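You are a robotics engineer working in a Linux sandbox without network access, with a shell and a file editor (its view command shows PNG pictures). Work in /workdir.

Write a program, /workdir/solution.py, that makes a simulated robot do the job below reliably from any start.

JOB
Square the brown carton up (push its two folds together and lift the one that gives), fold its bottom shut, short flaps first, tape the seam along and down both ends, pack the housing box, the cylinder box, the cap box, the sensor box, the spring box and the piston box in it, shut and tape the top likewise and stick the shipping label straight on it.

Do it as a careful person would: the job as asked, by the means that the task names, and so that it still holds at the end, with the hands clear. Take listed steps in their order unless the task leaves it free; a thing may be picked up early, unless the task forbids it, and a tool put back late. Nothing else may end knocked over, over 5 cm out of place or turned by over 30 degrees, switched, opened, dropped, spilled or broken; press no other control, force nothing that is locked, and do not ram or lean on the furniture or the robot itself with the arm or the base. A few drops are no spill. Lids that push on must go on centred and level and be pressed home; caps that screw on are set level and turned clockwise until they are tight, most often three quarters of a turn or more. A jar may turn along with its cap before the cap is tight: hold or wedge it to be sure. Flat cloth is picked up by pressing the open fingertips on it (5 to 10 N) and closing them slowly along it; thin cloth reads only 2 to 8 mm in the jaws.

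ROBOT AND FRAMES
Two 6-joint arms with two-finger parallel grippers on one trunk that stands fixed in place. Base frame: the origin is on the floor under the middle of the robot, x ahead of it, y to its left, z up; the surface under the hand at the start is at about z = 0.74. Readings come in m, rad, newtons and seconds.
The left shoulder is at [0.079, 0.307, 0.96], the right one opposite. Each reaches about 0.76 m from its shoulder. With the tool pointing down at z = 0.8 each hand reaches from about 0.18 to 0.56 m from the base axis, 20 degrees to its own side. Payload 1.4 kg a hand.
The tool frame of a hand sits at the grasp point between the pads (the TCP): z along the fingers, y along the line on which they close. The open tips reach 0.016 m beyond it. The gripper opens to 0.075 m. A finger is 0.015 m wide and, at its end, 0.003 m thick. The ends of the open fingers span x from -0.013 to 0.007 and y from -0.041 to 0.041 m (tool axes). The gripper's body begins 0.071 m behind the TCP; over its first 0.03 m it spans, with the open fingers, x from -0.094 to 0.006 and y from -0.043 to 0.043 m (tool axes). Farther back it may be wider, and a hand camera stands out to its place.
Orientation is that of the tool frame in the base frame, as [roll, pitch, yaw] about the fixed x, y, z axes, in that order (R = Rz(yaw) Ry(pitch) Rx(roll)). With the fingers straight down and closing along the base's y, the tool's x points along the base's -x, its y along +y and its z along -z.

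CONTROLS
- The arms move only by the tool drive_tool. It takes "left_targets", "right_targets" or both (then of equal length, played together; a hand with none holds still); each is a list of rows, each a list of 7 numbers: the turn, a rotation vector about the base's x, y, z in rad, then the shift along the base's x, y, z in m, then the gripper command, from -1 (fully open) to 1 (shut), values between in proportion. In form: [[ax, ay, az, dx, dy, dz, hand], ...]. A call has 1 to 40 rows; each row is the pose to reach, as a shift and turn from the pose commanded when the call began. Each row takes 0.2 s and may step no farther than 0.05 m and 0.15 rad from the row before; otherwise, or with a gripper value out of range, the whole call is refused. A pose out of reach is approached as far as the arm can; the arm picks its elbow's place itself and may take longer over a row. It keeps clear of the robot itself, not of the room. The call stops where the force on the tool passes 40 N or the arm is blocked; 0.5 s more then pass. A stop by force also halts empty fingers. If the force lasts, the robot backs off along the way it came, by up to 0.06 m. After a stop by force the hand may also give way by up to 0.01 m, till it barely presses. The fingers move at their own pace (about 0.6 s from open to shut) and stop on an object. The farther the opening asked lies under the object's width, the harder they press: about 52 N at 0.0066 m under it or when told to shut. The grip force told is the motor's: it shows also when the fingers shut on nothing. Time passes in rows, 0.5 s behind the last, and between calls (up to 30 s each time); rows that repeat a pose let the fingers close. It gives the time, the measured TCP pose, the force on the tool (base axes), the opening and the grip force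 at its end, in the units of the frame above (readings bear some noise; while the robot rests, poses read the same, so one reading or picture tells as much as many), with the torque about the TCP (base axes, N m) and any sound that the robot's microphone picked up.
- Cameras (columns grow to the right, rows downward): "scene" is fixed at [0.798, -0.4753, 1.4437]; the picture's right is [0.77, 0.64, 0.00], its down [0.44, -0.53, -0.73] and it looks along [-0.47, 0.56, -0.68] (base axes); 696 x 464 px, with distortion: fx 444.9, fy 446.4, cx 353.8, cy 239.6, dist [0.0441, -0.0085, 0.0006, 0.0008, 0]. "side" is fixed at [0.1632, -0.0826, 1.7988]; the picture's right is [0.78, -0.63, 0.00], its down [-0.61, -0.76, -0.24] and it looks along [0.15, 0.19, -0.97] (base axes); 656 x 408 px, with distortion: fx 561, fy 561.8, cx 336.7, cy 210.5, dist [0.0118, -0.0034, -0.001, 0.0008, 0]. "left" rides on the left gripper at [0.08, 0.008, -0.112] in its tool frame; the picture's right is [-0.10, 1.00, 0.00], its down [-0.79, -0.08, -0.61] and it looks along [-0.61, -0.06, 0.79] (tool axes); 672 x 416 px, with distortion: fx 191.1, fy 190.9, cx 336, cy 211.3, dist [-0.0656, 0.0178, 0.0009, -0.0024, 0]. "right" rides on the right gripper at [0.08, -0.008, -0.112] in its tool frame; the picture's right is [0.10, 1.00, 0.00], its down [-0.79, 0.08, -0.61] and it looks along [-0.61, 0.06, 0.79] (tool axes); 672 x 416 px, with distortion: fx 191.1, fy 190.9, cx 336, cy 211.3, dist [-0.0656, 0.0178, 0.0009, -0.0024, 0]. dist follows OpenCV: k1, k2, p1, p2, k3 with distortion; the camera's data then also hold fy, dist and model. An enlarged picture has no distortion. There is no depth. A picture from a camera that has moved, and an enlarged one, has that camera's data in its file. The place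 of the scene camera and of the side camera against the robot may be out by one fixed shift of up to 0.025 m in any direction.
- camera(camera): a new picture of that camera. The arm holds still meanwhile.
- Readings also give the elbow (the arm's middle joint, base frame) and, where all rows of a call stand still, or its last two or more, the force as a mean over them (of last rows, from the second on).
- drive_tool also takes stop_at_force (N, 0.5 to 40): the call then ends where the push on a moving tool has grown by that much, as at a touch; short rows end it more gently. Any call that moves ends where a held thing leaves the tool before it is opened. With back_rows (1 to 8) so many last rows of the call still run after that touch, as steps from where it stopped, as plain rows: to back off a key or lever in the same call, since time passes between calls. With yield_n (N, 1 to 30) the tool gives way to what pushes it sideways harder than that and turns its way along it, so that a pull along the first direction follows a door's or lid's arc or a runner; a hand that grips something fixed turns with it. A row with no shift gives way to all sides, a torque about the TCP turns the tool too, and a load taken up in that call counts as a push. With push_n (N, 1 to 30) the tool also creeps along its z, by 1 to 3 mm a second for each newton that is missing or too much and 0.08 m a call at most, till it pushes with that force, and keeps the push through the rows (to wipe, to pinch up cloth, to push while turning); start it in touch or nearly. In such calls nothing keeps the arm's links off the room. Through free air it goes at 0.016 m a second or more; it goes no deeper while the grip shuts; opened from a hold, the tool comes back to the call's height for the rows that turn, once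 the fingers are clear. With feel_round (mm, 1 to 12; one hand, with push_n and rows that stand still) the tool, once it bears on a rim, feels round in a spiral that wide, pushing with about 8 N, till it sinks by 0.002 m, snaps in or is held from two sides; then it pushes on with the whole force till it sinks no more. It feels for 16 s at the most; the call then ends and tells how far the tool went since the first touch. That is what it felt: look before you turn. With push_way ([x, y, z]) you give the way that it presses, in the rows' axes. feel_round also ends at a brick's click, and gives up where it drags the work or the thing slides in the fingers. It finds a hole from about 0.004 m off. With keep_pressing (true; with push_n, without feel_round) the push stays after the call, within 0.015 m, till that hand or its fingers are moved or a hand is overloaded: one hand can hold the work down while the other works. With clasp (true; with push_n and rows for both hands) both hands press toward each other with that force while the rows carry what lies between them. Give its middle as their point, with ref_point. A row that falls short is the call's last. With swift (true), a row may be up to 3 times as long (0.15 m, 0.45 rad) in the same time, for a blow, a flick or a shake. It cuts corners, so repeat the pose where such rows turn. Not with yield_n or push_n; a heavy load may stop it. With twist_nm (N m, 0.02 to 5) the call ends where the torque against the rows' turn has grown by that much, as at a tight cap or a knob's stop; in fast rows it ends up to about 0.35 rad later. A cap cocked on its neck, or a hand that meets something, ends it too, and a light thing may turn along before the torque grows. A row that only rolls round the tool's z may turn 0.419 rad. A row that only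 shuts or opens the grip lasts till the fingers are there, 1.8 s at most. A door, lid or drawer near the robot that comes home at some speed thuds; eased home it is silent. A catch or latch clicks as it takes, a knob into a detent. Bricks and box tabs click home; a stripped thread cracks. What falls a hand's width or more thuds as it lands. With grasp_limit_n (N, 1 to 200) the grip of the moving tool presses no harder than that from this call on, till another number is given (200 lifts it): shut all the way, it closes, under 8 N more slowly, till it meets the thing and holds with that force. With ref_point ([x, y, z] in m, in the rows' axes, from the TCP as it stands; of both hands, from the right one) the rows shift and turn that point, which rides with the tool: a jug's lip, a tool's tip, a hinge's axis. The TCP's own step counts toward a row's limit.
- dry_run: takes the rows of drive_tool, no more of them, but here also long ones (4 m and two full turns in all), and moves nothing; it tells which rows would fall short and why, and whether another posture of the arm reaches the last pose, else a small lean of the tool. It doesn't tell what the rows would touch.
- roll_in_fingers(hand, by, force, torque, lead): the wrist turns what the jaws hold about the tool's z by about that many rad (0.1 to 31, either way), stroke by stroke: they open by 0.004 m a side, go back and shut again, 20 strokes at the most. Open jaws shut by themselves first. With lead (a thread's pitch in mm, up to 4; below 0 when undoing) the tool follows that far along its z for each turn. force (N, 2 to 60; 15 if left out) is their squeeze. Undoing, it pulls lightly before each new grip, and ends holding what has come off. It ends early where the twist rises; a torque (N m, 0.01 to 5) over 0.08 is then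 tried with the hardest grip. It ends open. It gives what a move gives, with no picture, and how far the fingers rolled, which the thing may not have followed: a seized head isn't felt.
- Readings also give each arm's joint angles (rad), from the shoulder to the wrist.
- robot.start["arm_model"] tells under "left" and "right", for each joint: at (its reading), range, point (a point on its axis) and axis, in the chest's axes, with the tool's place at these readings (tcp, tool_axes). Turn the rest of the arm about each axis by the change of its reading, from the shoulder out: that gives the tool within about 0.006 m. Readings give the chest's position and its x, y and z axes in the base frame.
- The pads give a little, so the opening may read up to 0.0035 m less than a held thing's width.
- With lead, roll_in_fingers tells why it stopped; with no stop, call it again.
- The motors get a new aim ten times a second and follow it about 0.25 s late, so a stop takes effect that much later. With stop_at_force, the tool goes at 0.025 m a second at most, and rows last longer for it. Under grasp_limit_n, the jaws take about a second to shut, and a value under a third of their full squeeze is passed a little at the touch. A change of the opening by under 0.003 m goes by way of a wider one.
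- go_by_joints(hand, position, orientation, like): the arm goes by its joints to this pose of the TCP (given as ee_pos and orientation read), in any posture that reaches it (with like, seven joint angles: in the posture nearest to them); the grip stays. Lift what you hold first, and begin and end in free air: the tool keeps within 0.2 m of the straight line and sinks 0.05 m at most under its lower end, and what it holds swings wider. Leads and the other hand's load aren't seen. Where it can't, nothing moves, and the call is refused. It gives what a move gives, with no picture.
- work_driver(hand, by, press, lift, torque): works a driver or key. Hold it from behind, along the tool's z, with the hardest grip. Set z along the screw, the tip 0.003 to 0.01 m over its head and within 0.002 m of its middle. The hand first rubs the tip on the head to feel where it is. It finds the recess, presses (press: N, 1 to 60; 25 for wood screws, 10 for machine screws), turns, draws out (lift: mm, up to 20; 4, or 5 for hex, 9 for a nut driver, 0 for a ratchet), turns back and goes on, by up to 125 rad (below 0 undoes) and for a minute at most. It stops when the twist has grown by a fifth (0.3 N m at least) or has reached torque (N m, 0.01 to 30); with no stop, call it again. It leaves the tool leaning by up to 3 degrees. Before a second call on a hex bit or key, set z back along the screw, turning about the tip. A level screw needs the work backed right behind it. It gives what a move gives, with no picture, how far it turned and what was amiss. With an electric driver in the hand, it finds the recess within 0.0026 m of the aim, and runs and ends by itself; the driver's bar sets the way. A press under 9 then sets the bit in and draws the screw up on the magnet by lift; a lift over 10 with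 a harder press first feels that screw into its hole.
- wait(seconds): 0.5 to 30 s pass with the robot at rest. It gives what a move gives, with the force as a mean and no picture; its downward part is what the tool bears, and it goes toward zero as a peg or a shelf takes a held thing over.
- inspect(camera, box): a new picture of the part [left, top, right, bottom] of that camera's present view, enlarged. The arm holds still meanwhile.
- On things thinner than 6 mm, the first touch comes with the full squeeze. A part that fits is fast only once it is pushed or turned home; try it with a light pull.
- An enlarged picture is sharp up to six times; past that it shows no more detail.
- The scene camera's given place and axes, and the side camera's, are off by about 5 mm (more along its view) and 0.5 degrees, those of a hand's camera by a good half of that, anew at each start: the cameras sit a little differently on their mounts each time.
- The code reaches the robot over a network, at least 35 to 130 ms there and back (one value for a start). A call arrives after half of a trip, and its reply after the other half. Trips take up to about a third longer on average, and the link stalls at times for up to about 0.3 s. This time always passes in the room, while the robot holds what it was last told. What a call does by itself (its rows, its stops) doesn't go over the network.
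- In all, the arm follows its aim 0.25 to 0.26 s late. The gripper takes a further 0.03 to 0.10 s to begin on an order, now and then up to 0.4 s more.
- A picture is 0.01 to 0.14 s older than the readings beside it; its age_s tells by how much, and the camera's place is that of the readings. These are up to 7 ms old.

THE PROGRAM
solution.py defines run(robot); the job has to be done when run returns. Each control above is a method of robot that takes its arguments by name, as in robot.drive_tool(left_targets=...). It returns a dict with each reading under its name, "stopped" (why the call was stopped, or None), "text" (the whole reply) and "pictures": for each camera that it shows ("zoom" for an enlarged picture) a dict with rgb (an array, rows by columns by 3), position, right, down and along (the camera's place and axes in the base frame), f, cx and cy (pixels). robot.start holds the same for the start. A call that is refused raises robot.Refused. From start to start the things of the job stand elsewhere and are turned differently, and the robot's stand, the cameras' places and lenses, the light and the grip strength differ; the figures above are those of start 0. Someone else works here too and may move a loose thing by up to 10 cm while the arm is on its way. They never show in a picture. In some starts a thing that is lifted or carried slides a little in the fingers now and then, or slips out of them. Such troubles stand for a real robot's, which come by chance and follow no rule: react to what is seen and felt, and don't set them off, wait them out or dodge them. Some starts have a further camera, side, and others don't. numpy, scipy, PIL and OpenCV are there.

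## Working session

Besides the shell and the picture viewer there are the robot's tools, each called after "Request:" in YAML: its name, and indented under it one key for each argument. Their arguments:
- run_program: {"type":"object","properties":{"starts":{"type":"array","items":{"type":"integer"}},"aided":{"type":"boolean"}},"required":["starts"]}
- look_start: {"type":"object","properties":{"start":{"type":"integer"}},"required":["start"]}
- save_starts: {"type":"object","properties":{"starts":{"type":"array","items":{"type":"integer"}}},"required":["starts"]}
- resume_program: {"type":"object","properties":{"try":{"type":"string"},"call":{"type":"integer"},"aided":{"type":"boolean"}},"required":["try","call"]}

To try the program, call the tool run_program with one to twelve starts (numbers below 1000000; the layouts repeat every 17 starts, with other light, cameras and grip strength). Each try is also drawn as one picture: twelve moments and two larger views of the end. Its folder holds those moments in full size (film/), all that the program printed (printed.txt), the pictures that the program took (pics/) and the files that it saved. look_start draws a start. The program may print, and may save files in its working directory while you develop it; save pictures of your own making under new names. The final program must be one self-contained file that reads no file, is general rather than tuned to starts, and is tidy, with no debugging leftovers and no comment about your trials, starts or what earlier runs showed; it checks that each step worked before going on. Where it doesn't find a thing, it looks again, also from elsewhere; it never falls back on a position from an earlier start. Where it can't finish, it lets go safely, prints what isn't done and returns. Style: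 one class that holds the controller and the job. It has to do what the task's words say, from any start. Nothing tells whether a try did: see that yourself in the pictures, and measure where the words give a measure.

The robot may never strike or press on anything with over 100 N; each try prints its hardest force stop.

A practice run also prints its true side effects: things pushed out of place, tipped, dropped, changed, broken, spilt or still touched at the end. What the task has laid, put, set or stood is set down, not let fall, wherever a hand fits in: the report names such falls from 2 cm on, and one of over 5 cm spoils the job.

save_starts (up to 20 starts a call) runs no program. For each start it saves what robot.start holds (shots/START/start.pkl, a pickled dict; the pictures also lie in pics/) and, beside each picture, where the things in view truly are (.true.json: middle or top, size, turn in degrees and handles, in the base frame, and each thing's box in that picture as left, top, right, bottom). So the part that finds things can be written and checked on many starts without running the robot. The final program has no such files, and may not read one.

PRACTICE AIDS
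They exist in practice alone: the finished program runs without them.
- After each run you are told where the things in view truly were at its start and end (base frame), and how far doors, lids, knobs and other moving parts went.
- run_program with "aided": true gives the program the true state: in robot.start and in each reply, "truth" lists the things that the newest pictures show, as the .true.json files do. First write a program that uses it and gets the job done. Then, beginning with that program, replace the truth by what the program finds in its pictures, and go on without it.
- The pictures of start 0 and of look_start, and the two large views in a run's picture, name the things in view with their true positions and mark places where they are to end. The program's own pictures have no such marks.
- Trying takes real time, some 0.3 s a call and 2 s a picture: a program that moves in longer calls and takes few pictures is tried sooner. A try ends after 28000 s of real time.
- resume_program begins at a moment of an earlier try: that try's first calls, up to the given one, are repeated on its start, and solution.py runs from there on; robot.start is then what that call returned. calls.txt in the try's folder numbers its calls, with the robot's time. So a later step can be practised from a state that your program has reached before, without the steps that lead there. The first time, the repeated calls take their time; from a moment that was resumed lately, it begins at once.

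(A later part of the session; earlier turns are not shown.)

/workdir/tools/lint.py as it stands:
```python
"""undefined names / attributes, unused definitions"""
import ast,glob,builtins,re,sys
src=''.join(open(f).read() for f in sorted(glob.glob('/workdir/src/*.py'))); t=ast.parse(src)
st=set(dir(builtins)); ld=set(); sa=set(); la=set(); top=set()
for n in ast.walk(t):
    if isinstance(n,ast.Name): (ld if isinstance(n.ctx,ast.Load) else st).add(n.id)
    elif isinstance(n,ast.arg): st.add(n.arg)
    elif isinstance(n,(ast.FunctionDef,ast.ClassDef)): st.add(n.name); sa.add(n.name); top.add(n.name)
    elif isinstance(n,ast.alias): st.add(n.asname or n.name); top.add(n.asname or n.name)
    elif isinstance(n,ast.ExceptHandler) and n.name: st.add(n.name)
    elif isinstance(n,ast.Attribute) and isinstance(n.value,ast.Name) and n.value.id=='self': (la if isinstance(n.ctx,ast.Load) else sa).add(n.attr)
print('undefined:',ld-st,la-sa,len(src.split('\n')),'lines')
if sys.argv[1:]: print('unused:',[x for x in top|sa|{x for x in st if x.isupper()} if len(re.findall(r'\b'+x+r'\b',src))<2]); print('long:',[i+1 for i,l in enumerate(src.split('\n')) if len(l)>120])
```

```bash
cd /workdir; cat /tmp/drys.txt | tail -30; pgrep -f drys.py; cat src/*.py > solution.py; python3 tools/lint.py x; wc solution.py; ls runs | tail -5
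```

```text
0 L0 135s FAIL square_up RuntimeError('the carton did not open') square_up:2012
1 L1 139s FAIL square_up RuntimeError('the carton did not open') square_up:2012
2 L3 145s FAIL square_up RuntimeError('the carton did not open') square_up:2012
3 L5 164s FAIL square_up RuntimeError('the carton did not open') square_up:2012
26625
26627
26628
undefined: set() {'site', 'lower', 'lying', 'corner', 'upper'} 2385 lines
unused: ['__init__']
long: []
  2384  14837 125391 solution.py
105_start197
106_start197
107_start197
108_start197
109_start197
```

```bash
cd /workdir; cat /tmp/whole2.py; wc -l src/*.py
```

```text
import sys; sys.path.insert(0,'/workdir')
import dev
from dev import *
def run(robot):
    d=Dev(robot); d.stop=STOP; d.maxfail=7
    m=int(re.search(r'start(\d+)',os.getcwd()+' '+os.path.realpath('.')).group(1))
    if m in NOSIDE: d.cameras.pop('side',0); d.errors.pop('side',0); d.log('no side')
    if m in FINE:
        dev.LEG=FINE[m]
        def move(s,*steps):
            if 'bottom' in s.done: dev.LEG=.055
            fine=traceback.extract_stack()[-2].name=='tape' and len(steps)>3 and 'bottom' in s.done
            if fine: s.chunk=1 if len(steps)==5 else 2; s.after=s.roller
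            try: Packer.move(s,*steps)
            finally:
                if fine: s.chunk=40; s.after=None
        Dev.move=move
    if m in SPLAY:
        def splay(s):
            s.retries=5*('bottom' in s.done or m==SPLAY[0]); Packer.splay(s)
        Dev.splay=splay
    d.work()
   101 src/a_geom.py
   106 src/b_arm.py
   466 src/c_vision.py
   124 src/d_aims.py
   573 src/e_moves.py
   377 src/f_core.py
   126 src/g_survey.py
   438 src/h_carton.py
    73 src/i_job.py
  2384 total
```

```bash
cd /workdir; pkill -f drys.py; sleep 1; cat /tmp/drys.txt; rm -rf /tmp/src_110; cp -r src /tmp/src_110; head -30 dev.py; (cat /tmp/whole2.py; echo "STOP=None; NOSIDE=(203,219); FINE={}; SPLAY=()") > solution.py; df -h /workdir | tail -1; free -m
```

```text
0 L0 135s FAIL square_up RuntimeError('the carton did not open') square_up:2012
1 L1 139s FAIL square_up RuntimeError('the carton did not open') square_up:2012
2 L3 145s FAIL square_up RuntimeError('the carton did not open') square_up:2012
3 L5 164s FAIL square_up RuntimeError('the carton did not open') square_up:2012
"""dev wrapper: builds job from src/, logs calls, compares with truth, saves state for resume"""
import sys,os,glob,pickle,json,time,traceback,copy
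os.environ.setdefault('OMP_NUM_THREADS','1'); os.environ.setdefault('OPENBLAS_NUM_THREADS','1')
SRC=''.join(open(_f).read() for _f in sorted(glob.glob(os.environ.get('SRCDIR','/workdir/src')+'/*.py'))); open('job.py','w').write(SRC); exec(compile(SRC,os.path.abspath('job.py'),'exec'))
def f3(v,n=3): return ('['+' '.join(f'{x:.{n}f}' for x in v)+']').replace('-0 ','0 ').replace('-0]','0]')
Load.__new__.__defaults__=(None,200)
def qn(r): return getattr(r.steps,'__qualname__','gun')
def restore(s,res):
    s.lost_at=ZERO; s.raised=0.; s.retries=0; s.unsure=set(); s.done={'survey'}; s.outcomes=(); s.fetched=None; s.__dict__.update(pickle.load(open(res,'rb'))); s.__dict__.setdefault('gun_place',s.places.get('gun'))
    s.aims={h:a if a.load.centre is not None else a._replace(load=NO_LOAD) for h,a in s.aims.items()}
class Dev(Packer):
    def __init__(s,robot,res=None):
        s.fh=open('log.txt','w'); s.rec=open('rec.pkl','wb'); s.n=0; s.truth={}; s.seen={}; s.t0=time.time(); s.npic=0
        if res:
            restore(s,res); s.robot=robot
        else:
            super().__init__(robot); s.note('start',{},robot.start)
    def log(s,*a): print(*a,file=s.fh,flush=True)
    def keep(s,tag):
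        pickle.dump({k:v for k,v in s.__dict__.items() if k not in('robot','fh','rec','t0','npic','V','chunk','after','roller','stop','maxfail','nfail')},open(f'state_{tag}.pkl','wb'))
        s.log(f'=== {tag} call {s.n} t={s.readings["time_s"]:.0f} real={time.time()-s.t0:.0f} cpu={time.process_time():.0f}')
    def note(s,control,a,r):
        pickle.dump((s.n,control,a,{**r,'pictures':{k:{**p,'rgb':cv2.imencode('.png',p['rgb'])[1]} for k,p in (r.get('pictures') or {}).items() if control in('start','camera','inspect')}}),s.rec); s.rec.flush()
        o=[]
        if control not in('camera','inspect'): s.fresh=set()
        for t in r.get('truth') or []:
            k=t['name']; s.truth[k]=t; s.fresh.add(k)
            if 'now' in t:
                a=''.join(w[0] if w!='back' else 'k' for w in k.split()[2:]); b=t['now']
                if a not in('kw','rw') and abs(s.seen.get(a,0)-b)>1.5: o.append(f'{a}={b:.0f}'); s.seen[a]=b
/dev/vda        252G   20G   62G  25% /
               total        used        free      shared  buff/cache   available
Mem:            3984         403        3369          13         485        3581
Swap:              0           0           0
```

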